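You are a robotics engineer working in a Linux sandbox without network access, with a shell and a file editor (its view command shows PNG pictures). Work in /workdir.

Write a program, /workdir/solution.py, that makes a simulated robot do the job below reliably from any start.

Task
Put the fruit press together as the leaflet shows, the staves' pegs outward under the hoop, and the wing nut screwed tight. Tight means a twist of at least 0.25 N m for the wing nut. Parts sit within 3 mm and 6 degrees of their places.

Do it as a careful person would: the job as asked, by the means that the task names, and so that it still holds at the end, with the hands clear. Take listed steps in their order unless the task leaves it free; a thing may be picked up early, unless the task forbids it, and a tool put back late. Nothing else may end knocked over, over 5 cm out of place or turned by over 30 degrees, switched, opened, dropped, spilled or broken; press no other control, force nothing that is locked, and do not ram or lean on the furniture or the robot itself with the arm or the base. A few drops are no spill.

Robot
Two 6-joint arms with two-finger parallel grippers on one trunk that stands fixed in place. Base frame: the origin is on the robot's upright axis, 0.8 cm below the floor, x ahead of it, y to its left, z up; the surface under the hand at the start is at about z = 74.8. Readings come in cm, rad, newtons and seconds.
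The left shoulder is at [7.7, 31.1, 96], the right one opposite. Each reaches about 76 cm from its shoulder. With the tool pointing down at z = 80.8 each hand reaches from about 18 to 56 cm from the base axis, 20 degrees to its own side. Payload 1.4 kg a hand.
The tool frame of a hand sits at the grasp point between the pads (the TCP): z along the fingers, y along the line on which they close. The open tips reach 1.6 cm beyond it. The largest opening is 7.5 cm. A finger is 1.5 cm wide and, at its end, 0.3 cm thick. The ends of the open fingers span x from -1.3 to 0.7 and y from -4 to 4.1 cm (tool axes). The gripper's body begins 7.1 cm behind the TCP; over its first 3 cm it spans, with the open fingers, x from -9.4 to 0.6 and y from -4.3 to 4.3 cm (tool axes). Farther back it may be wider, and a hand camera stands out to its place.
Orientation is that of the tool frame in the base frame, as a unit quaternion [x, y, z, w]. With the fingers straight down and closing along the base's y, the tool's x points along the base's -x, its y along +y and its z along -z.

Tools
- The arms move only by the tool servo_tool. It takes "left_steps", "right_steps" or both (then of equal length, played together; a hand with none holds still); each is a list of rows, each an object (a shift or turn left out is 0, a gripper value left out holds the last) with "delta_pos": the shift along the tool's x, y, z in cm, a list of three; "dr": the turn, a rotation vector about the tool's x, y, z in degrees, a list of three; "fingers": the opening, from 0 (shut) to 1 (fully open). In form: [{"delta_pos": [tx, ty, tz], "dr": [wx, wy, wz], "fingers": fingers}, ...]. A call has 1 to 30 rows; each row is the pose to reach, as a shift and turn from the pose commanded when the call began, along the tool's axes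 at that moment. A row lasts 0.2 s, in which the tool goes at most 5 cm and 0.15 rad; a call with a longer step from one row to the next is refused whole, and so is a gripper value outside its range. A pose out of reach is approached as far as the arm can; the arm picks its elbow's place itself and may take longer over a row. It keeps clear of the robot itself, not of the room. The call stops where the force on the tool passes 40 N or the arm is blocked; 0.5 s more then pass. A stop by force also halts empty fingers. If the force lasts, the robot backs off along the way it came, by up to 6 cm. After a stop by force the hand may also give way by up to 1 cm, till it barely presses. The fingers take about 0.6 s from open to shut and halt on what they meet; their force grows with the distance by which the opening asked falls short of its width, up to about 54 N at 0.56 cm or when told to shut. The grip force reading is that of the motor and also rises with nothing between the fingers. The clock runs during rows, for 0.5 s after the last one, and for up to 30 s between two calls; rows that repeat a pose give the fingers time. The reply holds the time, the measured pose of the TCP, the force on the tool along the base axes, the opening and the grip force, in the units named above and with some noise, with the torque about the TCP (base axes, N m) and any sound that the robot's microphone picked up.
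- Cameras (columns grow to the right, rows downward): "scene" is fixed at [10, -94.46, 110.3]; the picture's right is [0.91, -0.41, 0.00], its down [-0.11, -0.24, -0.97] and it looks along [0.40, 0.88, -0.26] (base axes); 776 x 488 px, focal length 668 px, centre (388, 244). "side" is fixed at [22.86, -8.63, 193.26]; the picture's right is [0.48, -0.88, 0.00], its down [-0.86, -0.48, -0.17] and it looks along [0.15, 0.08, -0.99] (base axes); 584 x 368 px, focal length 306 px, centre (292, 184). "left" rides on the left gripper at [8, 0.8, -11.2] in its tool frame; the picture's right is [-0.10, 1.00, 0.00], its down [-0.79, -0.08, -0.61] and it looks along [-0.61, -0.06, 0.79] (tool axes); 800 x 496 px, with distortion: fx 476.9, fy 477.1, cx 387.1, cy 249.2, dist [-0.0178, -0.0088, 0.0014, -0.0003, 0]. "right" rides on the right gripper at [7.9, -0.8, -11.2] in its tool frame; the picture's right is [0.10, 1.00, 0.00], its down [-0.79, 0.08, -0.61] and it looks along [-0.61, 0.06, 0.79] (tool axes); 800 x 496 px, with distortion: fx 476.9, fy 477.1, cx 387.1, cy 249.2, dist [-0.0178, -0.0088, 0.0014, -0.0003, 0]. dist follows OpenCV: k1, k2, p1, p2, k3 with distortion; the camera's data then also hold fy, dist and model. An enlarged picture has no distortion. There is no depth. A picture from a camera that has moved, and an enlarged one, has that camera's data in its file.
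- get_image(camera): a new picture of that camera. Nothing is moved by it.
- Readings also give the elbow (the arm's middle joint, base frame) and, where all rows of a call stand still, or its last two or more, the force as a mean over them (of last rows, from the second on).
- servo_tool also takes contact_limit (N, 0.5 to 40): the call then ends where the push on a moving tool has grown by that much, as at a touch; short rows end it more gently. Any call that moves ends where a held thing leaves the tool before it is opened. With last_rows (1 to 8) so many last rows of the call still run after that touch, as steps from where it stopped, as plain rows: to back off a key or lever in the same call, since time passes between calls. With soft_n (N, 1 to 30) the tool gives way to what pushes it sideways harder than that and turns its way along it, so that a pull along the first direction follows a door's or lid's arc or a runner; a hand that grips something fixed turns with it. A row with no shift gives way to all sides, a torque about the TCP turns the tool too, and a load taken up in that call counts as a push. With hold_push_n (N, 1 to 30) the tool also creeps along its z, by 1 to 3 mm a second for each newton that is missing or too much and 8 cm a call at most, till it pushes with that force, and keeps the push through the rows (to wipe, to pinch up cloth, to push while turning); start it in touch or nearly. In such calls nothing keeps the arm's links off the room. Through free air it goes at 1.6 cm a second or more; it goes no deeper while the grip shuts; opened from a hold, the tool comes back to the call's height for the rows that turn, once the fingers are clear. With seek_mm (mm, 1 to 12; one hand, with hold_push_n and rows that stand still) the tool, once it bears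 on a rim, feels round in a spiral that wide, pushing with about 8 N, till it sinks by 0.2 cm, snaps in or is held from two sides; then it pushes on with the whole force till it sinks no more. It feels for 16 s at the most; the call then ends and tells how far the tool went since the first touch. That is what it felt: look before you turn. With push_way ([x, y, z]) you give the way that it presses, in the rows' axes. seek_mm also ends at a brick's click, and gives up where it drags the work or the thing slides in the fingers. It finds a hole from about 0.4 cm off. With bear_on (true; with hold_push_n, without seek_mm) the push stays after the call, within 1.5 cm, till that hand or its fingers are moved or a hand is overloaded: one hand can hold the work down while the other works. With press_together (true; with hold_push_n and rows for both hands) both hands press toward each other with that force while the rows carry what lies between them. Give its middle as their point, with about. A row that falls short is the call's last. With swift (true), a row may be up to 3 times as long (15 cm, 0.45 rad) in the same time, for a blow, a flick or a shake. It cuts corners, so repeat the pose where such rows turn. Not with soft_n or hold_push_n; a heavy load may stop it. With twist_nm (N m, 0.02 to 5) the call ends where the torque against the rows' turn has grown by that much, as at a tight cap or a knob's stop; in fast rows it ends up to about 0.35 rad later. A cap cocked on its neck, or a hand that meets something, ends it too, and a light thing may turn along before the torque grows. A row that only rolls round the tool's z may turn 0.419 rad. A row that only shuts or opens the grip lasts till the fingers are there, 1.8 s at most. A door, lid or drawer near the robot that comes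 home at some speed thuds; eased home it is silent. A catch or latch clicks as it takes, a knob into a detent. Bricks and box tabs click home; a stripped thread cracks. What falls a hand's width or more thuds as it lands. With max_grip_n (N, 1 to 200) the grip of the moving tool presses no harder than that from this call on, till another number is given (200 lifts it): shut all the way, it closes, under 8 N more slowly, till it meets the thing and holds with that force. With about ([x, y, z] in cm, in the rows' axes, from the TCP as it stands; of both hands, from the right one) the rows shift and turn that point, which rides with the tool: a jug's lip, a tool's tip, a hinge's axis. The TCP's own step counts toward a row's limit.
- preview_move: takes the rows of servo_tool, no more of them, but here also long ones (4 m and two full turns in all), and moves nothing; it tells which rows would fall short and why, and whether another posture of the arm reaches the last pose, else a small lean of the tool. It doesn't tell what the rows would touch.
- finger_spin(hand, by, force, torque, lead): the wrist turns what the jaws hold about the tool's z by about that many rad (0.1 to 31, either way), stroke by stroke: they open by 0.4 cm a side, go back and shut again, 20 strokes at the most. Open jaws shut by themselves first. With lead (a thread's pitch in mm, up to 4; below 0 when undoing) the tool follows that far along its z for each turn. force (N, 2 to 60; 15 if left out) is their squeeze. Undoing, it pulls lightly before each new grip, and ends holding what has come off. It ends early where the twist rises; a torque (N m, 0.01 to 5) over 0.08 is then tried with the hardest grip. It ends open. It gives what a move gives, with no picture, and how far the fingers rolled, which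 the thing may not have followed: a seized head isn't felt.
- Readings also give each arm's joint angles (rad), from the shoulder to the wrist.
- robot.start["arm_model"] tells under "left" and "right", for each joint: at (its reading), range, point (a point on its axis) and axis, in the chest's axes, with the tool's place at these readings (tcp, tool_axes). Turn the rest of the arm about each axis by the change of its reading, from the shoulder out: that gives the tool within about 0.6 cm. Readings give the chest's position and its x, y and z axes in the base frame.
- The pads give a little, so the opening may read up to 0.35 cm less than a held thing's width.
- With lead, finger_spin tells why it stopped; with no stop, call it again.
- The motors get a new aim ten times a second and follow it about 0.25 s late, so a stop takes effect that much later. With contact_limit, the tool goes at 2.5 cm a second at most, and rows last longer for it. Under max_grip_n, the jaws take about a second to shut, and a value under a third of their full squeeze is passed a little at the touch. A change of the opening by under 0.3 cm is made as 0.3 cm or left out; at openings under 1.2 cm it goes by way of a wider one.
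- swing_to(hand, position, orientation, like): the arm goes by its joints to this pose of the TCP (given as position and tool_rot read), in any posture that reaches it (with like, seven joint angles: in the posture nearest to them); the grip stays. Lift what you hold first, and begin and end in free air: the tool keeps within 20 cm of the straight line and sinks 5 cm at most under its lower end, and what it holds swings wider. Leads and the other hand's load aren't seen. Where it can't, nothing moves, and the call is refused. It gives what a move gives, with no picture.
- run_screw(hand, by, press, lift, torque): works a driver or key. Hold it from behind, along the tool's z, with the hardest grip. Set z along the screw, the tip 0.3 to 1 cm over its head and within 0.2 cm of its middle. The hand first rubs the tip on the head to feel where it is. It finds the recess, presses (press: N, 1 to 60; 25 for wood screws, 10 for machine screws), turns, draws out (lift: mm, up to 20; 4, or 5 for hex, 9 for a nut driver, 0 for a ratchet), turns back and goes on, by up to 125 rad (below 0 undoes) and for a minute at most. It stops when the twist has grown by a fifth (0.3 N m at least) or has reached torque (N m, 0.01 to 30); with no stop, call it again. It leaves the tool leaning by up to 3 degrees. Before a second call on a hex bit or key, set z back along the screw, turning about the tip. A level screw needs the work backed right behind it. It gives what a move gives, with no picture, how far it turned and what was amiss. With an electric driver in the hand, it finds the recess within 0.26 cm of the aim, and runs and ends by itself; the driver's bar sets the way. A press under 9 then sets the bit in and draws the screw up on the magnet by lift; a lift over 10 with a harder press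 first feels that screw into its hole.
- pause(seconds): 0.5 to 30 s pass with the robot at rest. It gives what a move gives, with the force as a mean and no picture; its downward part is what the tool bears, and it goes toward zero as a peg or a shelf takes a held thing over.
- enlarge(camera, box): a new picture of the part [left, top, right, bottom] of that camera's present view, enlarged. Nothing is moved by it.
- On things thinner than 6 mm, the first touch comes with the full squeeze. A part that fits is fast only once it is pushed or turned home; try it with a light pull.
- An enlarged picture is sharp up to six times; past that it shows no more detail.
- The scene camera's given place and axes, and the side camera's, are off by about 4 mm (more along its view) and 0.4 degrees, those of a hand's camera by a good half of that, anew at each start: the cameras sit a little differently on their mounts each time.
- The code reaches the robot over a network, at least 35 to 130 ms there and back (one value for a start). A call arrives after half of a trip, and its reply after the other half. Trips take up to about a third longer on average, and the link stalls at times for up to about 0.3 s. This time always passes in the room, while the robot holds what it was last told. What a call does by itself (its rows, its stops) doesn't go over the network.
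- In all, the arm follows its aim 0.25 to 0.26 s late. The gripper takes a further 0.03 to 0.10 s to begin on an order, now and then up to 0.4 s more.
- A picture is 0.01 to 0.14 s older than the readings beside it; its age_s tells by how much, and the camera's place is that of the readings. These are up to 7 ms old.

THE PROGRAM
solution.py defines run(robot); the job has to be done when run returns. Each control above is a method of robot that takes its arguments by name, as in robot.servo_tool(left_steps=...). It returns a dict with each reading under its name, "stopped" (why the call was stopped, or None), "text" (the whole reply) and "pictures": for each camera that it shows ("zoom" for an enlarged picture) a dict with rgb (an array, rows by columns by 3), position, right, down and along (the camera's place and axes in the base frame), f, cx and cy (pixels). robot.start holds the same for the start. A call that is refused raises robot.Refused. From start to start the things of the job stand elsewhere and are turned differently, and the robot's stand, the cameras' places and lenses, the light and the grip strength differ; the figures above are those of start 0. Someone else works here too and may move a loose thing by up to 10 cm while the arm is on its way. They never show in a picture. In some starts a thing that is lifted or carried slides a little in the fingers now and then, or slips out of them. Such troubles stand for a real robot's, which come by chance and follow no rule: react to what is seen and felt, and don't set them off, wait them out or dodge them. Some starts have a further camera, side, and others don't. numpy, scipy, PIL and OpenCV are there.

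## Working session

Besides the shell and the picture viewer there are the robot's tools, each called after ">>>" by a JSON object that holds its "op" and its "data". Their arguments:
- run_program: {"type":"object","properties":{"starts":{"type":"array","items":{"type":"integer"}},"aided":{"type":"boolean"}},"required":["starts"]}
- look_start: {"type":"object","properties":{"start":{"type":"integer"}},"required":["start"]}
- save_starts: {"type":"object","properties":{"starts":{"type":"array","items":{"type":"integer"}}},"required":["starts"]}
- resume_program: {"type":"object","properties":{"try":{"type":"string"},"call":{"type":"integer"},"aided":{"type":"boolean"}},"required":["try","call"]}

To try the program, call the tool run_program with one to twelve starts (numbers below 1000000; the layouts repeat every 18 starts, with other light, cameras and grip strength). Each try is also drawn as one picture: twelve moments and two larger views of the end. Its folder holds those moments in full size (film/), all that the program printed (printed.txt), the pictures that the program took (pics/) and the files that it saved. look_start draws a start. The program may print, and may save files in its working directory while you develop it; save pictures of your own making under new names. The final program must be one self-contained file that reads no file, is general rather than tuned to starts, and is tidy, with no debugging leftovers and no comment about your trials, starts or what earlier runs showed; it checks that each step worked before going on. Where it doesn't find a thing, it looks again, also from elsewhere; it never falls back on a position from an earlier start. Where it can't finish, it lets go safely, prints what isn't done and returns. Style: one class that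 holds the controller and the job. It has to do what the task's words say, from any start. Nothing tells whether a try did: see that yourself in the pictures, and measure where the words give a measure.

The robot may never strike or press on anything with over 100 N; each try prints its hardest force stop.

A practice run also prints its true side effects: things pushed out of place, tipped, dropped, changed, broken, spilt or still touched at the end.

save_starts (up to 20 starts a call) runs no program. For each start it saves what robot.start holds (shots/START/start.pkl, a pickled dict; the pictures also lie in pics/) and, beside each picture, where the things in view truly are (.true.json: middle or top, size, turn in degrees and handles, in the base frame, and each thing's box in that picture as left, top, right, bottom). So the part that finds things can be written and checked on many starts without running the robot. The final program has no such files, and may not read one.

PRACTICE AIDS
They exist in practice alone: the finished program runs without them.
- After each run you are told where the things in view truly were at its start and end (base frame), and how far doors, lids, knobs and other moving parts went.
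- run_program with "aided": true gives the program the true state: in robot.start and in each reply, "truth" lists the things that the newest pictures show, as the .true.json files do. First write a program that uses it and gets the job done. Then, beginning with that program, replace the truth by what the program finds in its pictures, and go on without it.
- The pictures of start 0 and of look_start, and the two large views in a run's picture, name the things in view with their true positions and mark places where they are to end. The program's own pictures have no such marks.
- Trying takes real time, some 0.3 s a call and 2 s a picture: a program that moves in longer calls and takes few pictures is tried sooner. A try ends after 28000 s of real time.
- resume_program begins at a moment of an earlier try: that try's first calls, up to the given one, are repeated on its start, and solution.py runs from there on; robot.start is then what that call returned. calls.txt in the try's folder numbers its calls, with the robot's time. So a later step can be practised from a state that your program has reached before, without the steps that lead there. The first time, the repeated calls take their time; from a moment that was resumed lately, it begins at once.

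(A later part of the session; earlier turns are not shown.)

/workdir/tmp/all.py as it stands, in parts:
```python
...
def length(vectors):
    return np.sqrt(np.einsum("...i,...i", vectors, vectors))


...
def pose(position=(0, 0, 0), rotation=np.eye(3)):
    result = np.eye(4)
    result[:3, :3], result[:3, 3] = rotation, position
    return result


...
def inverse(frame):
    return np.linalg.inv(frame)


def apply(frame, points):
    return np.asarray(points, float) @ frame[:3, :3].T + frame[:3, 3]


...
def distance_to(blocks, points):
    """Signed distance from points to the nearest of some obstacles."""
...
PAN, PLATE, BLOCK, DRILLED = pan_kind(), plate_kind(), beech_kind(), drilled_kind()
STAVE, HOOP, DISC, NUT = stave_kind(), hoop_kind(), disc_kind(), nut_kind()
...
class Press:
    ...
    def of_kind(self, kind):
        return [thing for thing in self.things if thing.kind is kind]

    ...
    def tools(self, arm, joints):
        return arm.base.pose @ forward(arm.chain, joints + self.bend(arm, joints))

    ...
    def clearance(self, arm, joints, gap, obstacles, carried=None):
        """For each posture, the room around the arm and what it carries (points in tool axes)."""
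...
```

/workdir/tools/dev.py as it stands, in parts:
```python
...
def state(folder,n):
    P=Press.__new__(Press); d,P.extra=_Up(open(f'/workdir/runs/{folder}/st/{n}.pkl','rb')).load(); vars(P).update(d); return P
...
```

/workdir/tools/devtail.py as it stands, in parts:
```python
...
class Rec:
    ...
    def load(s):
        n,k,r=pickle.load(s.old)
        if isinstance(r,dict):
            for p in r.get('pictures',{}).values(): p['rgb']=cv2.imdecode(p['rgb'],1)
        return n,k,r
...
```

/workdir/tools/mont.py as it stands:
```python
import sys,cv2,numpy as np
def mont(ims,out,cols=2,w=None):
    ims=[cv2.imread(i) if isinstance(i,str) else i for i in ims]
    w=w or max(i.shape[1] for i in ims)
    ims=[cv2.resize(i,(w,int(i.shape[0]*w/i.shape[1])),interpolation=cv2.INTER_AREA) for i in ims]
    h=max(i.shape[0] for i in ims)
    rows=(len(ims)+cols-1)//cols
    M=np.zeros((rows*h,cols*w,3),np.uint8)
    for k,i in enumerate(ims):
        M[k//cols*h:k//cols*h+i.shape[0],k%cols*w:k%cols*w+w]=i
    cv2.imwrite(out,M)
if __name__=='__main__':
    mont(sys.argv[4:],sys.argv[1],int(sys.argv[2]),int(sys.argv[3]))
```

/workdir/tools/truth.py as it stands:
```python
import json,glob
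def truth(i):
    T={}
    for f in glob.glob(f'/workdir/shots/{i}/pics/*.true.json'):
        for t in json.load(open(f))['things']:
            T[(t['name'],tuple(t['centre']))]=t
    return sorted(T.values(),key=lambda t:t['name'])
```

>>> {"op": "run_program", "data": {"starts": [217,218,219,220,222,223,224,225]}}

```text
start 217: the program ran to its end; ended at 1719 s after 1008 calls; force stops 0; side effects: none; picture: runs/043_start217/film.png
truly, at the start (base frame, cm): press pan middle [52.9, -8.0, 81.8], turned -95.0 degrees; oak stave middle [44.1, 41.5, 79.3], turned -118.0 degrees; oak stave middle [35.9, 8.7, 79.3], turned 140.0 degrees; oak stave middle [51.2, 26.6, 79.3], turned -92.0 degrees; oak stave middle [36.6, -13.3, 79.3], turned 0.0 degrees; oak stave middle [52.4, 14.7, 79.3], turned -47.0 degrees; oak stave middle [41.2, 33.1, 79.3], turned -14.0 degrees; oak stave middle [49.1, 35.8, 79.3], turned 125.0 degrees; oak stave middle [37.8, -0.4, 79.3], turned -115.0 degrees; steel hoop middle [69.6, 18.5, 75.1], turned 71.0 degrees; half plate middle [42.2, -46.0, 76.1], turned -81.0 degrees; beech block middle [63.2, -60.7, 76.3], turned 25.0 degrees; half plate middle [56.5, -45.9, 76.1], turned -83.0 degrees; beech block middle [47.5, -36.1, 76.3], turned -115.0 degrees; drilled block middle [69.2, -46.7, 76.1], turned -82.0 degrees; iron disc middle [48.7, -27.0, 74.9], turned 97.0 degrees
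truly, at the end (base frame, cm): press pan middle [42.2, -13.9, 81.8], turned -131.0 degrees; oak stave middle [42.7, -8.5, 82.3], turned -176.0 degrees; oak stave middle [47.3, -10.0, 82.3], turned 140.0 degrees; oak stave middle [38.5, -10.6, 82.3], turned -131.0 degrees; oak stave middle [39.1, -19.4, 82.3], turned -41.0 degrees; oak stave middle [36.9, -15.1, 82.3], turned -86.0 degrees; oak stave middle [47.9, -18.8, 82.3], turned 49.0 degrees; oak stave middle [43.6, -21.0, 82.3], turned 4.0 degrees; oak stave middle [49.5, -14.3, 82.3], turned 94.0 degrees; steel hoop middle [43.2, -14.8, 85.3], turned 50.0 degrees; half plate middle [41.2, -13.1, 79.1], turned 49.0 degrees; beech block middle [41.8, -16.2, 80.7], turned 49.0 degrees; half plate middle [45.1, -16.5, 79.1], turned -131.0 degrees; beech block middle [44.3, -13.4, 80.7], turned -131.0 degrees; drilled block middle [43.3, -14.7, 84.5], turned 49.0 degrees; iron disc middle [43.1, -14.8, 86.9], turned 134.0 degrees
[139|90|124]   peg -2.17 1.35 -3.52
[139|90|124] pan [54. -8.] shift [-10.  -6.   0.] 61.0 [253.]
[226|125|133] drag [('r', [54.0, -8.0], 60, 1.2), ('r', [44.0, -14.0], 60, 1.2)]
[263|142|140] pan [ 45. -14.] shift [-2.  0.  0.] 48.0 [64.]
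[280|148|141] drag [('r', [45.0, -14.0], 60, 1.2), ('r', [43.0, -14.0], 60, 1.2)]
[301|159|147] pan [ 43. -14.] shift [0. 0. 0.] 41.0 [41.]
[397|220|164] LOOK FOR stave [ 48. -43.   2.] 3
[407|228|173]   found [ 47.9 -48.3   1.1] [0.01 0.99 0.13] [0.81 1.1 ]
[557|330|210] nudge drilled block [ 1.2  0.6  0.  -0.  -0.   0.7] [-0.48  1.19  1.3  -0.41  1.12  0.8 ]
[584|338|211] LOOK FOR drilled block [ 70. -46.   1.] 0
[595|347|220]   found [ 71.1 -45.8   1.8] [0.   0.01 1.  ] [0.87 0.9 ]
[610|350|221] LOOK FOR wing nut [ 63. -30.   0.] 1
[621|358|230]   found [ 62.3 -23.1   1.5] [0. 0. 1.] [0.8  0.94]
[1139|690|343] nudge hoop [-3.1  4.9  0.   0.  -0.  -1.3] [ 0.36  1.21  0.98  0.36  1.49 -1.65]
[1178|700|344] LOOK FOR hoop [66. 24.  0.] 0
[1189|709|353]   found [65.5 24.6  0.8] [0. 0. 1.] [0.72 1.15]
[1279|764|375] mended hoop [0.04 0.09 0.16] [-0.02  0.17  0.14 -1.08 -0.4   0.69]
[1305|777|381] mended hoop [-0.02  0.17  0.14] [ 0.13  0.05  0.1  -0.31  0.93  1.84]
[1702|994|448] STOPPED stopped in row 10 (right hand): the torque grew by the amount asked; the commanded pose is now the measured one [] [ 0.42  0.68  1.23  1.21  1.58 -0.2 ]
[1715|1006|451] nut [   0.03    0.02   14.69   -0.22    0.08 -169.49] True
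The press is put together and tight.
[1719|1008|451] END real 2210 cpu 164

start 218: the program ran to its end; ended at 1537 s after 925 calls; force stops 0; side effects: none; picture: runs/043_start218/film.png
truly, at the start (base frame, cm): press pan middle [44.9, -10.8, 81.4], turned -92.0 degrees; oak stave middle [47.5, 6.6, 78.9], turned -147.0 degrees; oak stave middle [26.2, 30.8, 78.9], turned -123.0 degrees; oak stave middle [33.7, 38.2, 78.9], turned 146.0 degrees; oak stave middle [29.9, -9.2, 78.9], turned 25.0 degrees; oak stave middle [28.0, 20.0, 78.9], turned 51.0 degrees; oak stave middle [46.7, 36.9, 78.9], turned -79.0 degrees; oak stave middle [29.7, 2.3, 78.9], turned -152.0 degrees; oak stave middle [58.0, 9.1, 78.9], turned 26.0 degrees; steel hoop middle [57.5, 24.2, 74.7], turned -86.0 degrees; half plate middle [29.9, -40.8, 75.7], turned -22.0 degrees; beech block middle [52.6, -46.6, 75.9], turned 84.0 degrees; half plate middle [30.1, -55.2, 75.7], turned 106.0 degrees; beech block middle [59.7, -18.3, 75.9], turned -23.0 degrees; drilled block middle [41.2, -54.6, 75.7], turned -34.0 degrees; iron disc middle [43.4, -30.4, 74.5], turned 128.0 degrees
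truly, at the end (base frame, cm): press pan middle [34.5, -14.7, 81.4], turned -93.0 degrees; oak stave middle [36.1, -8.5, 81.9], turned 177.0 degrees; oak stave middle [31.5, -10.1, 81.9], turned -138.0 degrees; oak stave middle [35.5, -21.1, 81.9], turned -3.0 degrees; oak stave middle [42.0, -15.2, 81.9], turned 87.0 degrees; oak stave middle [40.0, -19.5, 81.9], turned 42.0 degrees; oak stave middle [29.5, -14.5, 81.9], turned -93.0 degrees; oak stave middle [40.5, -10.6, 81.9], turned 132.0 degrees; oak stave middle [31.2, -19.0, 81.9], turned -48.0 degrees; steel hoop middle [35.7, -14.8, 84.9], turned -93.0 degrees; half plate middle [33.3, -14.8, 78.7], turned 87.0 degrees; beech block middle [35.8, -13.0, 80.3], turned 87.0 degrees; half plate middle [38.4, -15.0, 78.7], turned -93.0 degrees; beech block middle [35.6, -16.8, 80.3], turned -93.0 degrees; drilled block middle [35.7, -14.8, 84.1], turned 86.0 degrees; iron disc middle [35.7, -14.8, 86.5], turned -146.0 degrees
[128|84|118] pan [ 46. -11.] shift [-6.  2.  0.] 45.0 [94.]
[192|103|123] drag [('r', [46.0, -11.0], 60, 1.2), ('r', [40.0, -9.0], 60, 1.2)]
[220|118|130] pan [ 35. -15.] shift [0. 0. 0.] 39.0 [39.]
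[444|249|167] STOPPED stopped in row 7 (right hand): the held thing left the tool; the commanded pose is now the measured one [] [-0.29  0.86  1.24  1.    1.59 -0.24]
[444|249|167] SLIPPED beech block [ 44.5 -43.4   6.1]
[444|249|167] LOOK FOR beech block [ 45. -43.   2.] 0
[454|258|176]   found [ 47.1 -43.4   1.9] [-0.01  0.01  1.  ] [0.85 1.88]
[754|467|254] STOPPED None ['right hand out of reach, approached as far as the arm can: row 3 (row 3: the arm would meet the other arm; short by 3.9 cm and 0.07 rad)'] [1.18 0.9  0.72 1.14 1.65 0.25]
[765|473|255] STOPPED None ['right hand out of reach, approached as far as the arm can: row 2 (row 2: the arm would meet the other arm; short by 2.2 cm and 0.052 rad)'] [1.18 0.8  0.8  1.21 1.7  0.19]
[1109|687|327] mended hoop [-0.03  0.01  0.2 ] [ 0.04 -0.1   0.06  0.39 -0.06  0.  ]
[1521|912|394] STOPPED stopped in row 19 (right hand): the torque grew by the amount asked; the commanded pose is now the measured one [] [0.46 0.38 1.71 0.99 1.58 0.24]
[1532|923|397] nut [  0.01  -0.    14.68   0.06   0.34 130.14] True
The press is put together and tight.
[1537|925|397] END real 1997 cpu 131

start 219: the program ran to its end; ended at 1499 s after 899 calls; force stops 0; side effects: none; picture: runs/043_start219/film.png
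truly, at the start (base frame, cm): press pan middle [47.8, 4.8, 81.2], turned -92.0 degrees; oak stave middle [59.7, 52.4, 78.7], turned 10.0 degrees; oak stave middle [30.1, 53.8, 78.7], turned -41.0 degrees; oak stave middle [30.1, -3.5, 78.7], turned -10.0 degrees; oak stave middle [29.5, 10.6, 78.7], turned -139.0 degrees; oak stave middle [41.8, 44.5, 79.1], turned -92.0 degrees; oak stave middle [39.4, 52.6, 78.7], turned 94.0 degrees; oak stave middle [67.7, 4.9, 78.7], turned -100.0 degrees; oak stave middle [28.2, 23.6, 78.7], turned 161.0 degrees; steel hoop middle [59.9, 33.8, 74.5], turned -32.0 degrees; half plate middle [41.8, -14.1, 75.5], turned 51.0 degrees; beech block middle [52.5, -34.4, 75.7], turned 170.0 degrees; half plate middle [35.4, -37.3, 75.5], turned 48.0 degrees; beech block middle [54.8, -10.6, 75.7], turned 166.0 degrees; drilled block middle [64.4, -23.9, 75.5], turned 15.0 degrees; iron disc middle [66.5, -13.1, 74.3], turned -132.0 degrees
truly, at the end (base frame, cm): press pan middle [38.0, 10.4, 81.2], turned -58.0 degrees; oak stave middle [32.9, 12.6, 81.7], turned -104.0 degrees; oak stave middle [40.6, 17.2, 81.7], turned 167.0 degrees; oak stave middle [33.7, 7.8, 81.7], turned -58.0 degrees; oak stave middle [45.1, 9.6, 81.7], turned 76.0 degrees; oak stave middle [44.4, 14.3, 81.7], turned 121.0 degrees; oak stave middle [37.7, 5.0, 81.7], turned -13.0 degrees; oak stave middle [35.8, 16.5, 81.7], turned -149.0 degrees; oak stave middle [42.4, 5.8, 81.7], turned 33.0 degrees; steel hoop middle [38.9, 11.1, 84.6], turned -59.0 degrees; half plate middle [36.9, 9.9, 78.5], turned 122.0 degrees; beech block middle [40.1, 9.4, 80.1], turned 121.0 degrees; half plate middle [41.2, 12.3, 78.5], turned -58.0 degrees; beech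 block middle [37.9, 12.7, 80.1], turned 121.0 degrees; drilled block middle [39.0, 11.1, 83.8], turned 121.0 degrees; iron disc middle [39.0, 11.1, 86.2], turned -35.0 degrees
[144|93|124] pan [49.  5.] shift [-10.   6.   0.] 49.0 [198.]
[214|116|129] drag [('l', [49.0, 5.0], 60, 1.2), ('l', [39.0, 11.0], 60, 1.2)]
[252|135|135] pan [39. 11.] shift [0. 0. 0.] 36.0 [36.]
[310|163|141] STOPPED None ['left hand out of reach, approached as far as the arm can: row 6 (row 6: the arm would meet the other arm; short by 1.4 cm and 0.157 rad)'] [ 1.05  0.96  1.1   1.13  1.88 -1.41]
[1495|898|381] nut [  0.01   0.02  14.71  -0.77  -0.54 129.69] True
The press is put together and tight.
[1499|899|381] END real 2103 cpu 122

start 220: the program ran to its end; ended at 1550 s after 978 calls; force stops 0; side effects: none; picture: runs/043_start220/film.png
truly, at the start (base frame, cm): press pan middle [41.8, -4.9, 80.5], turned 95.0 degrees; oak stave middle [34.8, 41.6, 78.0], turned -97.0 degrees; oak stave middle [25.1, 29.7, 78.0], turned -154.0 degrees; oak stave middle [23.4, 14.6, 78.0], turned -34.0 degrees; oak stave middle [26.1, -11.1, 78.0], turned -28.0 degrees; oak stave middle [58.1, 14.3, 78.0], turned 161.0 degrees; oak stave middle [62.2, -4.1, 78.0], turned -56.0 degrees; oak stave middle [24.8, 1.7, 78.0], turned -80.0 degrees; oak stave middle [23.8, 20.4, 78.0], turned -83.0 degrees; steel hoop middle [50.9, 30.6, 73.8], turned 140.0 degrees; half plate middle [31.5, -34.8, 74.8], turned 106.0 degrees; beech block middle [60.2, -16.1, 75.0], turned -69.0 degrees; half plate middle [41.2, -52.5, 74.8], turned 121.0 degrees; beech block middle [36.7, -19.9, 75.0], turned -121.0 degrees; drilled block middle [47.4, -20.7, 74.8], turned 148.0 degrees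; iron disc middle [25.3, -23.1, 73.6], turned -179.0 degrees
truly, at the end (base frame, cm): press pan middle [37.9, -5.5, 80.5], turned 92.0 degrees; oak stave middle [41.2, -9.8, 81.0], turned 47.0 degrees; oak stave middle [32.1, -1.2, 81.0], turned -134.0 degrees; oak stave middle [36.5, 0.7, 81.0], turned -178.0 degrees; oak stave middle [42.9, -5.3, 81.0], turned 92.0 degrees; oak stave middle [36.8, -11.9, 81.0], turned 2.0 degrees; oak stave middle [30.4, -5.6, 81.0], turned -89.0 degrees; oak stave middle [41.0, -0.9, 81.0], turned 137.0 degrees; oak stave middle [32.3, -10.1, 81.0], turned -44.0 degrees; steel hoop middle [36.6, -5.6, 84.0], turned 90.0 degrees; half plate middle [34.2, -5.5, 77.8], turned 92.0 degrees; beech block middle [36.6, -7.5, 79.4], turned -88.0 degrees; half plate middle [39.2, -5.4, 77.8], turned -88.0 degrees; beech block middle [36.6, -3.6, 79.4], turned -88.0 degrees; drilled block middle [36.6, -5.6, 83.2], turned -88.0 degrees; iron disc middle [36.6, -5.4, 85.6], turned -157.0 degrees
[129|92|137] pan [40. -5.] shift [-4.  0.  0.] 43.0 [96.]
[192|111|142] drag [('r', [41.0, -5.0], 60, 1.2), ('r', [37.0, -5.0], 60, 1.2)]
[216|124|148] pan [37. -5.] shift [0. 0. 0.] 31.0 [31.]
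[1002|634|314] STOPPED stopped in row 7 (left hand): the held thing left the tool; the commanded pose is now the measured one [] [-0.2   0.52  1.9   0.45  1.31 -0.86]
[1002|634|314] SLIPPED hoop [51.5 31.1  6. ]
[1002|634|314] LOOK FOR hoop [52. 31.  2.] 0
[1013|643|323]   found [50.7 31.2  0.8] [-0. -0.  1.] [0.73 1.26]
[1030|649|324] STOPPED stopped in row 7 (left hand): the held thing left the tool; the commanded pose is now the measured one [] [-0.2   0.53  1.89  0.46  1.3  -0.89]
[1030|649|324] SLIPPED hoop [51.7 31.3  6.2]
[1030|649|324] LOOK FOR hoop [52. 31.  2.] 0
[1042|658|333]   found [51.  31.6  0.7] [-0. -0.  1.] [0.73 1.28]
[1117|720|361] mended hoop [-0.42 -0.01  0.07] [-0.08 -0.04  0.08  0.25 -0.55 -0.41]
[1386|880|411] STOPPED stopped in row 5 (right hand): the torque grew by the amount asked; the commanded pose is now the measured one [] [ 0.75  0.54  1.5   1.15  1.58 -1.5 ]
[1533|964|431] STOPPED stopped in row 14 (right hand): the torque grew by the amount asked; the commanded pose is now the measured one [] [0.59 0.65 1.34 1.19 1.6  0.86]
[1545|976|434] nut [ -0.     0.    14.69   0.66  -0.25 -80.11] True
The press is put together and tight.
[1550|978|434] END real 2165 cpu 146

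start 222: the program ran to its end; ended at 1352 s after 826 calls; force stops 0; side effects: none; picture: runs/043_start222/film.png
truly, at the start (base frame, cm): press pan middle [35.0, -1.5, 82.4], turned -17.0 degrees; oak stave middle [24.1, 22.1, 79.9], turned 81.0 degrees; oak stave middle [38.3, 46.0, 79.9], turned -40.0 degrees; oak stave middle [57.5, 4.0, 79.9], turned -78.0 degrees; oak stave middle [27.3, 32.5, 79.9], turned -51.0 degrees; oak stave middle [53.6, 20.1, 79.9], turned 132.0 degrees; oak stave middle [52.1, 11.2, 79.9], turned 118.0 degrees; oak stave middle [60.0, 14.9, 79.9], turned 46.0 degrees; oak stave middle [45.8, 18.7, 79.9], turned -130.0 degrees; steel hoop middle [56.6, 37.8, 75.7], turned -99.0 degrees; half plate middle [56.1, -7.0, 76.7], turned 39.0 degrees; beech block middle [31.7, -19.3, 76.9], turned 59.0 degrees; half plate middle [33.5, -35.5, 76.7], turned -61.0 degrees; beech block middle [51.3, -17.9, 76.9], turned -130.0 degrees; drilled block middle [47.0, -42.5, 76.7], turned -33.0 degrees; iron disc middle [60.3, -18.8, 75.5], turned 169.0 degrees
truly, at the end (base frame, cm): press pan middle [31.8, 1.1, 82.4], turned -5.0 degrees; oak stave middle [36.7, 6.4, 82.9], turned 129.0 degrees; oak stave middle [27.1, -1.6, 82.9], turned -50.0 degrees; oak stave middle [27.8, 7.3, 82.9], turned -140.0 degrees; oak stave middle [31.3, -3.8, 82.9], turned -4.0 degrees; oak stave middle [38.0, 1.8, 82.9], turned 85.0 degrees; oak stave middle [32.4, 8.7, 82.9], turned 175.0 degrees; oak stave middle [25.6, 3.0, 82.9], turned -95.0 degrees; oak stave middle [35.9, -2.3, 82.9], turned 41.0 degrees; steel hoop middle [31.7, 2.5, 85.9], turned -7.0 degrees; half plate middle [31.7, -0.1, 79.7], turned 175.0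 degrees; beech block middle [33.9, 2.3, 81.3], turned 175.0 degrees; half plate middle [32.2, 5.0, 79.7], turned -5.0 degrees; beech block middle [30.0, 2.4, 81.3], turned -6.0 degrees; drilled block middle [31.9, 2.4, 85.1], turned -6.0 degrees; iron disc middle [31.8, 2.4, 87.5], turned 168.0 degrees
[138|94|133] pan [36. -0.] shift [-4.  2.  0.] 27.0 [61.]
[179|100|134] drag [('l', [36.0, -0.0], 60, 1.2), ('l', [32.0, 2.0], 60, 1.2)]
[210|115|140] pan [32.  3.] shift [0. 0. 0.] 19.0 [19.]
[1204|732|343] STOPPED stopped in row 14 (left hand): the torque grew by the amount asked; the commanded pose is now the measured one [] [0.72 0.53 1.44 1.17 1.52 0.85]
[1236|758|347] STOPPED stopped in row 5 (left hand): the torque grew by the amount asked; the commanded pose is now the measured one [] [0.74 0.57 1.38 1.2  1.52 0.55]
[1335|813|359] STOPPED stopped in row 12 (left hand): the torque grew by the amount asked; the commanded pose is now the measured one [] [0.72 0.55 1.43 1.18 1.52 0.86]
[1346|824|362] nut [  -0.     -0.     14.7    -0.29    0.68 -142.6 ] True
The press is put together and tight.
[1352|826|362] END real 1952 cpu 112

start 223: the program ran to its end; ended at 1316 s after 848 calls; force stops 0; side effects: none; picture: runs/043_start223/film.png
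truly, at the start (base frame, cm): press pan middle [43.7, -7.4, 81.0], turned 9.0 degrees; oak stave middle [26.5, 31.0, 78.5], turned -37.0 degrees; oak stave middle [39.8, 8.7, 78.5], turned 50.0 degrees; oak stave middle [28.3, -2.6, 78.5], turned 89.0 degrees; oak stave middle [51.2, 8.3, 78.5], turned 17.0 degrees; oak stave middle [25.7, 12.1, 78.5], turned -179.0 degrees; oak stave middle [62.5, -5.1, 78.5], turned 29.0 degrees; oak stave middle [44.3, 46.0, 78.5], turned 58.0 degrees; oak stave middle [61.3, 1.5, 78.5], turned 77.0 degrees; steel hoop middle [58.7, 28.0, 74.3], turned -3.0 degrees; half plate middle [41.9, -31.7, 75.3], turned 93.0 degrees; beech block middle [33.6, -38.1, 75.5], turned -88.0 degrees; half plate middle [34.4, -50.0, 75.3], turned 116.0 degrees; beech block middle [49.2, -50.6, 75.5], turned 23.0 degrees; drilled block middle [50.2, -37.1, 75.3], turned 105.0 degrees; iron disc middle [60.7, -35.5, 74.1], turned -138.0 degrees
truly, at the end (base frame, cm): press pan middle [39.7, -8.0, 81.0], turned 6.0 degrees; oak stave middle [35.6, -11.6, 81.5], turned -39.0 degrees; oak stave middle [45.8, -6.1, 81.5], turned 97.0 degrees; oak stave middle [43.6, -1.9, 81.5], turned 140.0 degrees; oak stave middle [40.2, -12.9, 81.5], turned 6.0 degrees; oak stave middle [39.0, -0.4, 81.5], turned -174.0 degrees; oak stave middle [44.4, -10.6, 81.5], turned 51.0 degrees; oak stave middle [34.7, -2.7, 81.5], turned -130.0 degrees; oak stave middle [33.3, -7.3, 81.5], turned -85.0 degrees; steel hoop middle [39.5, -6.7, 84.4], turned 5.0 degrees; half plate middle [39.7, -9.1, 78.3], turned -174.0 degrees; beech block middle [41.6, -6.3, 79.9], turned 6.0 degrees; half plate middle [39.3, -4.2, 78.3], turned 6.0 degrees; beech block middle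 [37.5, -6.9, 79.9], turned -175.0 degrees; drilled block middle [39.5, -6.6, 83.6], turned -174.0 degrees; iron disc middle [39.5, -6.7, 86.0], turned -128.0 degrees
[139|95|130] pan [43. -6.] shift [-4.  0.  0.] 39.0 [74.]
[178|99|131] drag [('r', [43.0, -6.0], 60, 1.2), ('r', [39.0, -6.0], 60, 1.2)]
[200|112|137] pan [39. -7.] shift [0. 0. 0.] 32.0 [32.]
[940|631|325] mended hoop [-0.07 -0.09  0.1 ] [-0.05 -0.01  0.02  0.02  0.04 -0.46]
[986|661|335] STOPPED stopped in row 11 (right hand): the torque grew by the amount asked; the commanded pose is now the measured one [] [0.5  0.52 1.49 1.11 1.55 1.64]
[1300|835|383] STOPPED stopped in row 19 (right hand): the torque grew by the amount asked; the commanded pose is now the measured one [] [0.59 0.71 1.22 1.18 1.56 0.23]
[1311|846|386] nut [  -0.02    0.     14.69   -0.4     0.54 -139.33] True
The press is put together and tight.
[1315|848|386] END real 1889 cpu 116

start 224: the program ran to its end; ended at 1401 s after 832 calls; force stops 0; side effects: none; picture: runs/043_start224/film.png
truly, at the start (base frame, cm): press pan middle [46.3, 0.8, 82.2], turned -87.0 degrees; oak stave middle [56.7, 16.9, 79.7], turned -84.0 degrees; oak stave middle [66.1, 25.1, 79.7], turned -40.0 degrees; oak stave middle [28.9, 29.1, 79.7], turned 109.0 degrees; oak stave middle [30.8, 8.3, 79.7], turned 173.0 degrees; oak stave middle [47.4, 15.9, 79.7], turned -40.0 degrees; oak stave middle [72.2, 31.0, 79.7], turned -96.0 degrees; oak stave middle [34.2, 51.1, 79.7], turned 154.0 degrees; oak stave middle [38.8, 17.7, 79.7], turned 163.0 degrees; steel hoop middle [49.3, 37.2, 75.5], turned 110.0 degrees; half plate middle [28.1, -2.2, 76.5], turned 131.0 degrees; beech block middle [39.6, -18.9, 76.7],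 turned 168.0 degrees; half plate middle [38.3, -34.8, 76.5], turned -87.0 degrees; beech block middle [61.6, -2.4, 76.7], turned 2.0 degrees; drilled block middle [52.9, -18.3, 76.5], turned -71.0 degrees; iron disc middle [58.4, -37.7, 75.3], turned 8.0 degrees
truly, at the end (base frame, cm): press pan middle [32.8, -4.7, 82.2], turned -101.0 degrees; oak stave middle [30.5, 0.2, 82.7], turned -146.0 degrees; oak stave middle [37.6, -10.2, 82.7], turned 34.0 degrees; oak stave middle [28.9, -8.5, 82.7], turned -56.0 degrees; oak stave middle [39.3, -1.4, 82.7], turned 124.0 degrees; oak stave middle [33.0, -11.0, 82.7], turned -11.0 degrees; oak stave middle [27.9, -3.8, 82.7], turned -101.0 degrees; oak stave middle [35.3, 1.3, 82.7], turned 169.0 degrees; oak stave middle [40.2, -6.1, 82.7], turned 79.0 degrees; steel hoop middle [34.1, -4.8, 85.6], turned -101.0 degrees; half plate middle [31.5, -4.4, 79.5], turned 80.0 degrees; beech block middle [34.5, -2.8, 81.1], turned 79.0 degrees; half plate middle [36.5, -5.3, 79.5], turned -100.0 degrees; beech block middle [33.7, -6.6, 81.1], turned 80.0 degrees; drilled block middle [34.0, -5.0, 84.9], turned 79.0 degrees; iron disc middle [34.0, -5.0, 87.3], turned -159.0 degrees
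[141|93|130] pan [47.  1.] shift [-10.  -4.   0.] 40.0 [195.]
[203|111|135] drag [('r', [47.0, 1.0], 60, 1.2), ('r', [37.0, -3.0], 60, 1.2)]
[236|129|141] pan [38. -3.] shift [-4. -2.  0.] 34.0 [35.]
[256|135|142] drag [('l', [38.0, -3.0], 60, 1.2), ('l', [34.0, -5.0], 60, 1.2)]
[280|148|148] pan [34. -5.] shift [0. 0. 0.] 25.0 [25.]
[391|218|171] STOPPED stopped in row 7 (right hand): the held thing left the tool; the commanded pose is now the measured one [] [ 0.47  0.54  1.74  0.81  1.54 -0.91]
[391|218|171] SLIPPED beech block [ 39.4 -19.    6.4]
[391|218|171] LOOK FOR beech block [ 39. -19.   2.] 0
[402|227|180]   found [ 39.8 -18.2   2. ] [-0.01 -0.01  1.  ] [0.86 1.97]
[975|590|300] STOPPED stopped in row 8 (right hand): the held thing left the tool; the commanded pose is now the measured one [] [-0.23  1.1   0.8   1.17  1.56  1.82]
[975|590|300] SLIPPED disc [ 58.8 -37.6   5.8]
[975|590|300] LOOK FOR disc [ 59. -38.   2.] 0
[986|599|309]   found [ 58.  -37.5   0.6] [-0.   -0.01  1.  ] [0.89 2.02]
[1384|818|376] STOPPED stopped in row 8 (right hand): the torque grew by the amount asked; the commanded pose is now the measured one [] [0.68 0.52 1.47 1.09 1.55 0.56]
[1396|830|379] nut [  0.     0.01  14.7   -0.14   0.14 128.67] True
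The press is put together and tight.
[1400|832|379] END real 1876 cpu 137

start 225: the program ran to its end; ended at 1463 s after 883 calls; force stops 0; side effects: none; picture: runs/043_start225/film.png
truly, at the start (base frame, cm): press pan middle [47.6, -7.5, 81.2], turned -82.0 degrees; oak stave middle [27.6, 2.1, 78.7], turned 81.0 degrees; oak stave middle [56.0, 7.6, 78.7], turned -1.0 degrees; oak stave middle [57.5, 18.6, 78.7], turned 90.0 degrees; oak stave middle [47.9, 15.2, 78.7], turned 88.0 degrees; oak stave middle [40.2, 43.4, 78.7], turned -146.0 degrees; oak stave middle [25.0, 36.6, 78.7], turned -161.0 degrees; oak stave middle [26.7, 8.5, 78.7], turned 37.0 degrees; oak stave middle [41.0, 37.8, 78.7], turned -36.0 degrees; steel hoop middle [54.0, 33.9, 74.5], turned 101.0 degrees; half plate middle [31.4, -28.4, 75.5], turned 107.0 degrees; beech block middle [40.1, -30.7, 75.7], turned 170.0 degrees; half plate middle [43.3, -50.5, 75.5], turned -45.0 degrees; beech block middle [29.1, -10.6, 75.7], turned -161.0 degrees; drilled block middle [51.4, -24.3, 75.5], turned 180.0 degrees; iron disc middle [56.9, -33.3, 74.3], turned 15.0 degrees
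truly, at the end (base frame, cm): press pan middle [35.9, -7.5, 81.2], turned -99.0 degrees; oak stave middle [43.4, -8.7, 81.7], turned 80.0 degrees; oak stave middle [33.5, -2.7, 81.7], turned -145.0 degrees; oak stave middle [36.1, -13.9, 81.7], turned -10.0 degrees; oak stave middle [31.0, -6.7, 81.7], turned -99.0 degrees; oak stave middle [38.2, -1.6, 81.7], turned 171.0 degrees; oak stave middle [40.8, -12.9, 81.7], turned 36.0 degrees; oak stave middle [42.3, -4.1, 81.7], turned 126.0 degrees; oak stave middle [32.1, -11.4, 81.7], turned -54.0 degrees; steel hoop middle [37.2, -7.8, 84.7], turned 81.0 degrees; half plate middle [34.7, -7.4, 78.5], turned 81.0 degrees; beech block middle [36.7, -9.6, 80.1], turned 80.0 degrees; half plate middle [39.6, -8.2, 78.5], turned -99.0 degrees; beech block middle [37.6, -5.8, 80.1], turned 81.0 degrees; drilled block middle [37.1, -7.7, 83.9], turned -99.0 degrees; iron disc middle [37.2, -7.8, 86.3], turned 104.0 degrees
[138|87|125]   peg -0.5 0.0 -0.5
[138|87|125] pan [49. -7.] shift [-12.   0.   0.] 44.0 [205.]
[210|108|130] drag [('r', [49.0, -7.0], 60, 1.2), ('r', [37.0, -7.0], 60, 1.2)]
[243|125|136] pan [38. -8.] shift [0. 0. 0.] 31.0 [31.]
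[1021|640|319] mended hoop [0.16 0.11 0.02] [ 0.12 -0.    0.02 -0.02  0.07  0.28]
[1446|870|388] STOPPED stopped in row 7 (right hand): the torque grew by the amount asked; the commanded pose is now the measured one [] [0.51 0.6  1.41 1.2  1.53 0.94]
[1457|881|391] nut [ 0.   -0.01 14.69  0.54  0.65 97.61] True
The press is put together and tight.
[1463|883|391] END real 2071 cpu 133
```

```bash
cd /workdir && ./lg 043_start217 150 | awk -F'[][|]' '$2>=139 && $2<=410' | grep -v "try \|down \|in hand\|drag " | head -40; echo; ./lg 043_start218 150 | awk -F'[][|]' '($2>=190 && $2<=221)'; grep -v "fits " runs/043_start218/log.txt | awk -F'[][|]' '($2>=738 && $2<=785)' | cut -c1-170
```

```text
[139|90|124]   peg 4.19 0.02 4.17
[139|90|124]   peg 3.21 -1.21 4.42
[139|90|124]   peg 2.47 -1.43 3.91
[139|90|124]   peg 3.44 -0.44 3.88
[139|90|124]   peg 1.54 -0.89 2.43
[139|90|124]   peg 0.58 -2.06 2.63
[139|90|124]   peg 3.71 -0.14 3.85
[139|90|124]   peg -2.17 1.35 -3.52
[139|90|124] CHECKPOINT after survey 90
[139|90|124] pan [54. -8.] shift [-10.  -6.   0.] 61.0 [253.]
[139|90|124] plan disc 5.6 [('r', [49.0, -27.0], 0, 5.4), ('r', [37.0, -34.0], 0, 5.4)]
[193|106|128] plan stave 4.6 [('r', [36.0, -13.0], 0, 1.0), ('r', [48.0, -43.0], 0, 1.0)]
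[197|108|129]   peg 0.45 -0.09 1.54
[216|120|132]   peg 0.45 -0.11 1.56
[263|142|140] pan [ 45. -14.] shift [-2.  0.  0.] 48.0 [64.]
[301|159|147] pan [ 43. -14.] shift [0. 0. 0.] 41.0 [41.]
[301|159|147] CHECKPOINT after draw_pan_near 159
[301|159|147] CHECKPOINT before half plate 159
[301|159|147] plan half plate 10.0 [('r', [56.0, -46.0], 20, 1.4), ('r', [52.0, -29.0], 20, 1.4), ('r', [52.0, -29.0], 0, 1.4), ('r', [45.0, -16.0], 0
[333|176|151] plan half plate 4.7 [('r', [52.0, -29.0], 1, 1.4), ('r', [45.0, -16.0], 0, 1.4)]
[373|205|160]   LEFT half plate [ 0.1   0.09 -0.03  0.08  0.09 -0.63]
[373|205|160] plan half plate 11.6 [('r', [42.0, -46.0], 21, 1.4), ('r', [39.0, -45.0], 20, 1.4), ('r', [39.0, -45.0], 0, 1.4), ('r', [41.0, -13.0], 0
[397|220|164] LOOK FOR stave [ 48. -43.   2.] 3
[407|228|169] CHECKPOINT look 228
[407|228|173]   peg 0.0 -1.77 1.77
[407|228|173]   found [ 47.9 -48.3   1.1] [0.01 0.99 0.13] [0.81 1.1 ]
[407|228|173] plan half plate 5.3 [('r', [39.0, -45.0], 0, 1.4), ('r', [41.0, -13.0], 0, 1.4)]

[192|103|123] drag [('r', [46.0, -11.0], 60, 1.2), ('r', [40.0, -9.0], 60, 1.2)]
[194|104|123]   drag 9 [ 0.5 -0.3  0.3] 2 [13.1, -3.9, -9.8] 1.15
[196|105|123]   drag 9.9 [ 0.6 -0.4  0.3] 2 [12.0, -4.5, -10.0] 1.15
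[198|106|123]   drag 10.9 [ 0.6 -0.3  0.3] 2 [12.2, -6.1, -9.0] 1.15
[200|107|123]   drag 11.8 [ 0.4 -0.2  0.3] 2 [11.7, -6.0, -9.4] 1.15
[201|108|123]   drag 12.5 [ 0.1 -0.1  0.2] 1 [11.3, -6.8, -7.9] 1.15
[220|118|130] pan [ 35. -15.] shift [0. 0. 0.] 39.0 [39.]
[220|118|130] CHECKPOINT after draw_pan_near 118
[220|118|130] CHECKPOINT before half plate 118
[220|118|130] plan half plate 6.1 [('r', [30.0, -55.0], 10, 1.4), ('r', [38.0, -15.0], 10, 1.4)]
[738|458|252]    follow right [ 2. -4. -7.  1.  1.  4.] [  6.  24. -21.  18. -14. -12.] [-0.03  0.19  0.44]
[738|459|253]   watch stave [[0.82, 0.51]]
[738|459|253]   peg 0.51 -0.04 1.54
[741|460|253]    follow right [-1. 11. -5.  5.  3.  3.] [  5.  25.  13. -18. -11.  -1.] [ 0.06 -0.13 -0.41]
[741|460|253]    settle [ 0.01 -0.11 -0.4 ] 0.6
[743|461|253]    follow right [ 1.  3. 10. -5.  0.  2.] [  6. -30.  14. -19. -15. -12.] [-0.11 -0.14 -0.42]
[743|461|253]    settle [-0.12 -0.15 -0.42] 0.4
[744|462|253]    follow right [ -3.   7. -12.   8.  -3.  -2.] [ -4. -30. -20.  17. -15. -13.] [ 0.14 -0.03 -0.03]
[744|462|253]    settle [ 0.13 -0.04 -0.03] 0.2
[746|463|253]   gripped 0.9 1.0 52.2
[748|464|253]    follow right [  1. -14.  22. -23.   3.   0.] [ -4.  23. -18.  16. -14. -12.] [0.08 0.17 0.15]
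[748|465|254]   watch stave [[0.79, 0.58]]
[748|465|254]   in hand [-0.19 -0.   -0.23 -0.15  0.07 -0.73]
[748|465|254]    route 0 0.09 2.91 [5.2 3.4]
[752|466|254]    follow left [ 4.  3. -1. -3.  4. -1.] [  7. -34.  13. -17. -16.  14.] [-0.03 -0.11 -0.17]
[752|466|254]    route 0.06 1.95 1.05 [3.8 2.4]
[754|467|254] STOPPED None ['right hand out of reach, approached as far as the arm can: row 3 (row 3: the arm would meet the other arm; short by 3.9 cm and 0.07 rad)'] [1
[754|467|254]    follow right [  953.   687. -1206.   494.   240.   677.] [  5.  23.  12. -18.  14.  10.] [-13.83  38.42   3.02]
[754|468|255]   watch stave [[0.81, 0.66]]
[754|468|255]   in hand [-0.26  0.01 -0.17 -0.25 -0.4  -0.7 ]
[754|468|255] swing left
[754|469|255] swing refused it found no way there; nothing moved
[754|469|255]    route 0.2 0.0 1.17 [1.2 3.1]
[763|471|255]    follow left [  9. -24.   2. -10. -15.  20.] [ -5.  29.  13. -17.  15.  14.] [-0.24 -0.54  1.04]
[763|471|255] swing right
[764|472|255]    route 0.12 0.0 3.1 [4.4 2.4]
[765|473|255] STOPPED None ['right hand out of reach, approached as far as the arm can: row 2 (row 2: the arm would meet the other arm; short by 2.2 cm and 0.052 rad)'] [
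[765|473|255]    follow right [  959.   586. -1115.   557.   284.   619.] [  5.  23.  12. -18. -14. -12.] [-14.44  35.26   5.18]
[765|474|256]   watch stave [[0.79, 0.66]]
[765|474|256]   in hand [-0.27  0.01 -0.15 -0.15 -0.24 -0.51]
[765|474|256] swing left
[767|475|256]    route 0 0.0 2.61 [2.6 3.4]
[772|477|256]    follow left [  3. -13.  -8.  -1.   1.   5.] [ -5. -34.  13. -17. -16.  14.] [ 0.   -0.08  0.41]
[772|477|256] swing right
[773|478|256]    route 0 0.0 2.15 [2.2 2.4]
[777|479|256]    follow right [ 0. -6. -6.  6.  2. -4.] [ -4. -32.  12. -18. -14. -12.] [ 0.08 -0.02  0.32]
[777|480|257]   watch stave [[0.87, 0.63]]
[777|480|257]   in hand [-0.25  0.   -0.19 -0.17 -0.43 -0.46]
[780|481|257]    follow right [-0. -1.  1. -3.  2. -4.] [  5.  23.  13. -19.  14.  10.] [ 0.07 -0.04  0.01]
[780|483|259]   watch stave [[0.81, 0.6], [0.93, 0.51]]
[780|483|259]    settle [ 0.18 -0.11  0.39] 0.4
[782|484|259]    follow right [-3.  4.  1. -0.  1. -2.] [  5.  23.  13. -18.  14.  11.] [-0.03 -0.15 -0.17]
[782|484|259]    settle [-0.08 -0.17 -0.17] 0.3
[784|485|259]    follow right [-3. -5.  0. -3. -2. -2.] [  6. -30.  -7. -18.   3.  11.] [ 0.14 -0.03  0.17]
[784|485|259]    settle [0.2  0.   0.17] 0.5
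[785|486|259]    follow right [-2.  4.  2. -2.  1. -2.] [ 7. 23. -9. 16. 14. 11.] [-0.02 -0.09 -0.17]
[785|486|259]    settle [-0.05 -0.11 -0.18] 0.2
```

```bash
cd /workdir && grep -v "follow\|settle" runs/043_start217/log.txt | awk -F'[][|]' '($2>=210 && $2<=398)' | grep "fits\|plan\|route" | grep -v "fits \[('pan', [0-9.]*, [0-9.]*)\]$\|fits \[\]" | cut -c1-130 | head -50
```

```text
[216|120|132]    route 0.12 0.19 1.05 [1.8 1.1]
[245|135|133]    route None 0.0 4.92 [4.9 4.9]
[249|136|133]    route 0.12 0.0 1.31 [1.3 5. ]
[253|138|135]    route None 0.0 4.94 [4.9 4.9]
[259|140|136]    route None 0.0 4.94 [4.9 4.9]
[263|142|140]    route 0 0.05 2.95 [4.9 3.1]
[274|145|140]    fits [('lea', 0.46, 0.32), ('pan', 0.69, 0.27)]
[289|153|141]    route 0.12 0.16 1.34 [1.4 5. ]
[294|155|141]    fits [('pan', 0.79, 0.5), ('sta', 0.4, 0.22)]
[294|155|142]    route None 0.0 4.97 [5. 5.]
[297|157|143]    route None 0.0 4.97 [5. 5.]
[301|159|143]    fits [('pan', 0.81, 0.52), ('hal', 0.44, 0.25)]
[294|159|144]    fits [('pan', 0.85, 0.51), ('sta', 0.42, 0.22)]
[301|159|146]    fits [('pan', 0.81, 0.52), ('hal', 0.44, 0.25)]
[301|159|147] plan half plate 10.0 [('r', [56.0, -46.0], 20, 1.4), ('r', [52.0, -29.0], 20, 1.4), ('r', [52.0, -29.0], 0, 1.4), ('
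[301|159|147]    route None 0.0 4.16 [5.  4.2]
[321|168|149]    route 0 0.0 2.21 [3.7 2. ]
[333|176|151] plan half plate 4.7 [('r', [52.0, -29.0], 1, 1.4), ('r', [45.0, -16.0], 0, 1.4)]
[333|176|151]    route None 0.0 2.74 [2.7 3.3]
[346|185|153]    route 0 0.0 1.6 [1.6 2.2]
[350|187|153]    fits [('pan', 0.81, 0.16), ('dis', 0.46, 0.2)]
[352|191|154]    fits [('pan', 0.82, 0.24), ('dis', 0.48, 0.21)]
[373|205|157]    fits [('pan', 0.84, 0.3), ('bee', 0.03, 0.18)]
[373|205|160] plan half plate 11.6 [('r', [42.0, -46.0], 21, 1.4), ('r', [39.0, -45.0], 20, 1.4), ('r', [39.0, -45.0], 0, 1.4), ('
[373|205|160]    route 0 0.0 1.98 [2.  1.9]
[385|212|161]    fits [('pan', 0.61, 0.02), ('sta', 0.02, 0.2)]
[385|212|162]    route None 0.0 1.72 [1.7 4.1]
[388|214|162]    fits [('sta', 0.02, 0.32)]
[397|220|163]    fits [('sta', 0.07, 0.31)]
[397|220|164]    route None 0.0 3.17 [3.2 5. ]
```

```bash
cd /workdir && D=runs/043_start217/dbg; python3 tools/mont.py tmp/a.jpg 3 520 $D/132.jpg $D/148.jpg $D/149.jpg $D/150.jpg $D/161.jpg $D/162.jpg
```

```text
(no output)
```

View /workdir/tmp/a.jpg

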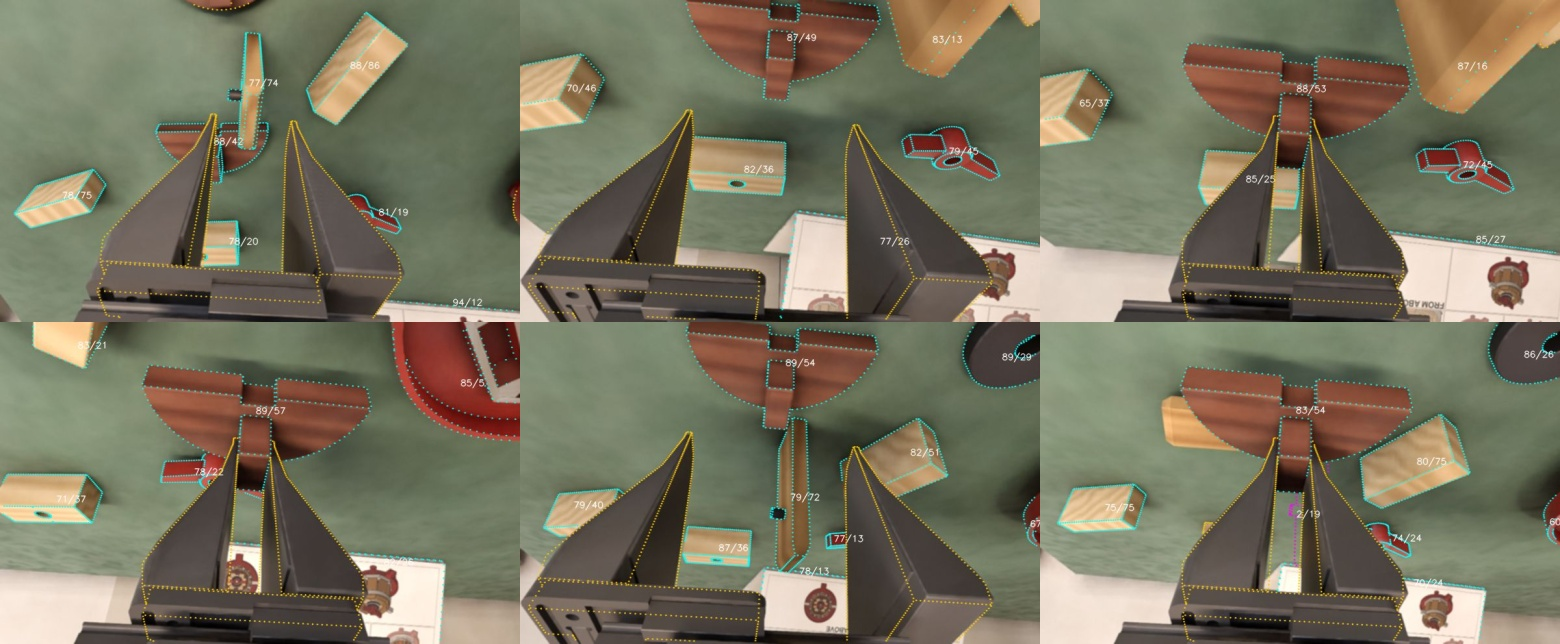

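```bash
cd /workdir && cat > tmp/t.py <<'EOF'
from dev import *
import pickle
P=state('043_start217',159)
st=min(P.of_kind(STAVE),key=lambda t:length(t.pose[:2,3]-(48,-43)))
pl=min(P.of_kind(PLATE),key=lambda t:length(t.pose[:2,3]-(42,-46)))
print(st.pose[:3,3],pl.pose[:3,3], distance_to(st.kind.blocks,apply(inverse(st.pose)@pl.pose,pl.kind.shape.points)).min())
arm=P.arms[1]
f=open('/workdir/runs/043_start217/trace.pkl','rb')
while 1:
    r=pickle.load(f)
    if r['t']>389: break
    if r['t']>373 and r['h']=='right':
        print(round(r['t'],1),r['w'],P.clearance(arm,r['q'][None],r['w'],[st]).round(2),P.clearance(arm,r['chunk'],r['w'],[st]).round(1),P.tools(arm,r['q'])[:3,3].round(1))
EOF
./py tmp/t.py
```

```text
[ 47.931 -43.231   4.991] [ 41.87  -45.768   0.889] 2.0012467976808384
373.6 3.82 [10.41] [ 6.7  7.8  9.1 10.4 11.5 12.2 12.4 12.4 12.4] [ 44.8 -16.1  11.7]
378.2 7.49 [2.65] [11.5 12.  12.5 12.9 13.5 14.1 14.7 15.5  4.   3.   2.8  2.8  2.8  2.8] [ 41.8 -45.9   7.9]
380.7 3.8 [0.37] [1.7 1.3 0.9 0.6 0.5 0.4 0.4 0.4] [ 41.9 -45.8   3.3]
382.3 3.8 [0.37] [0.2 0.3 0.3 0.3 0.3] [ 42.2 -45.8   3.5]
383.9 1.3 [0.08] [-0.2 -0.2 -0.2] [ 42.2 -45.7   3.5]
385.8 1.3 [1.59] [-0.4  0.   0.7  1.1  1.3  1.4] [ 42.3 -45.8   8. ]
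388.6 1.3 [3.98] [1.8 2.3 2.7 3.1 3.5 3.9 4.1 4.2 4.2 4.2] [ 39.3 -44.9   8.3]
```

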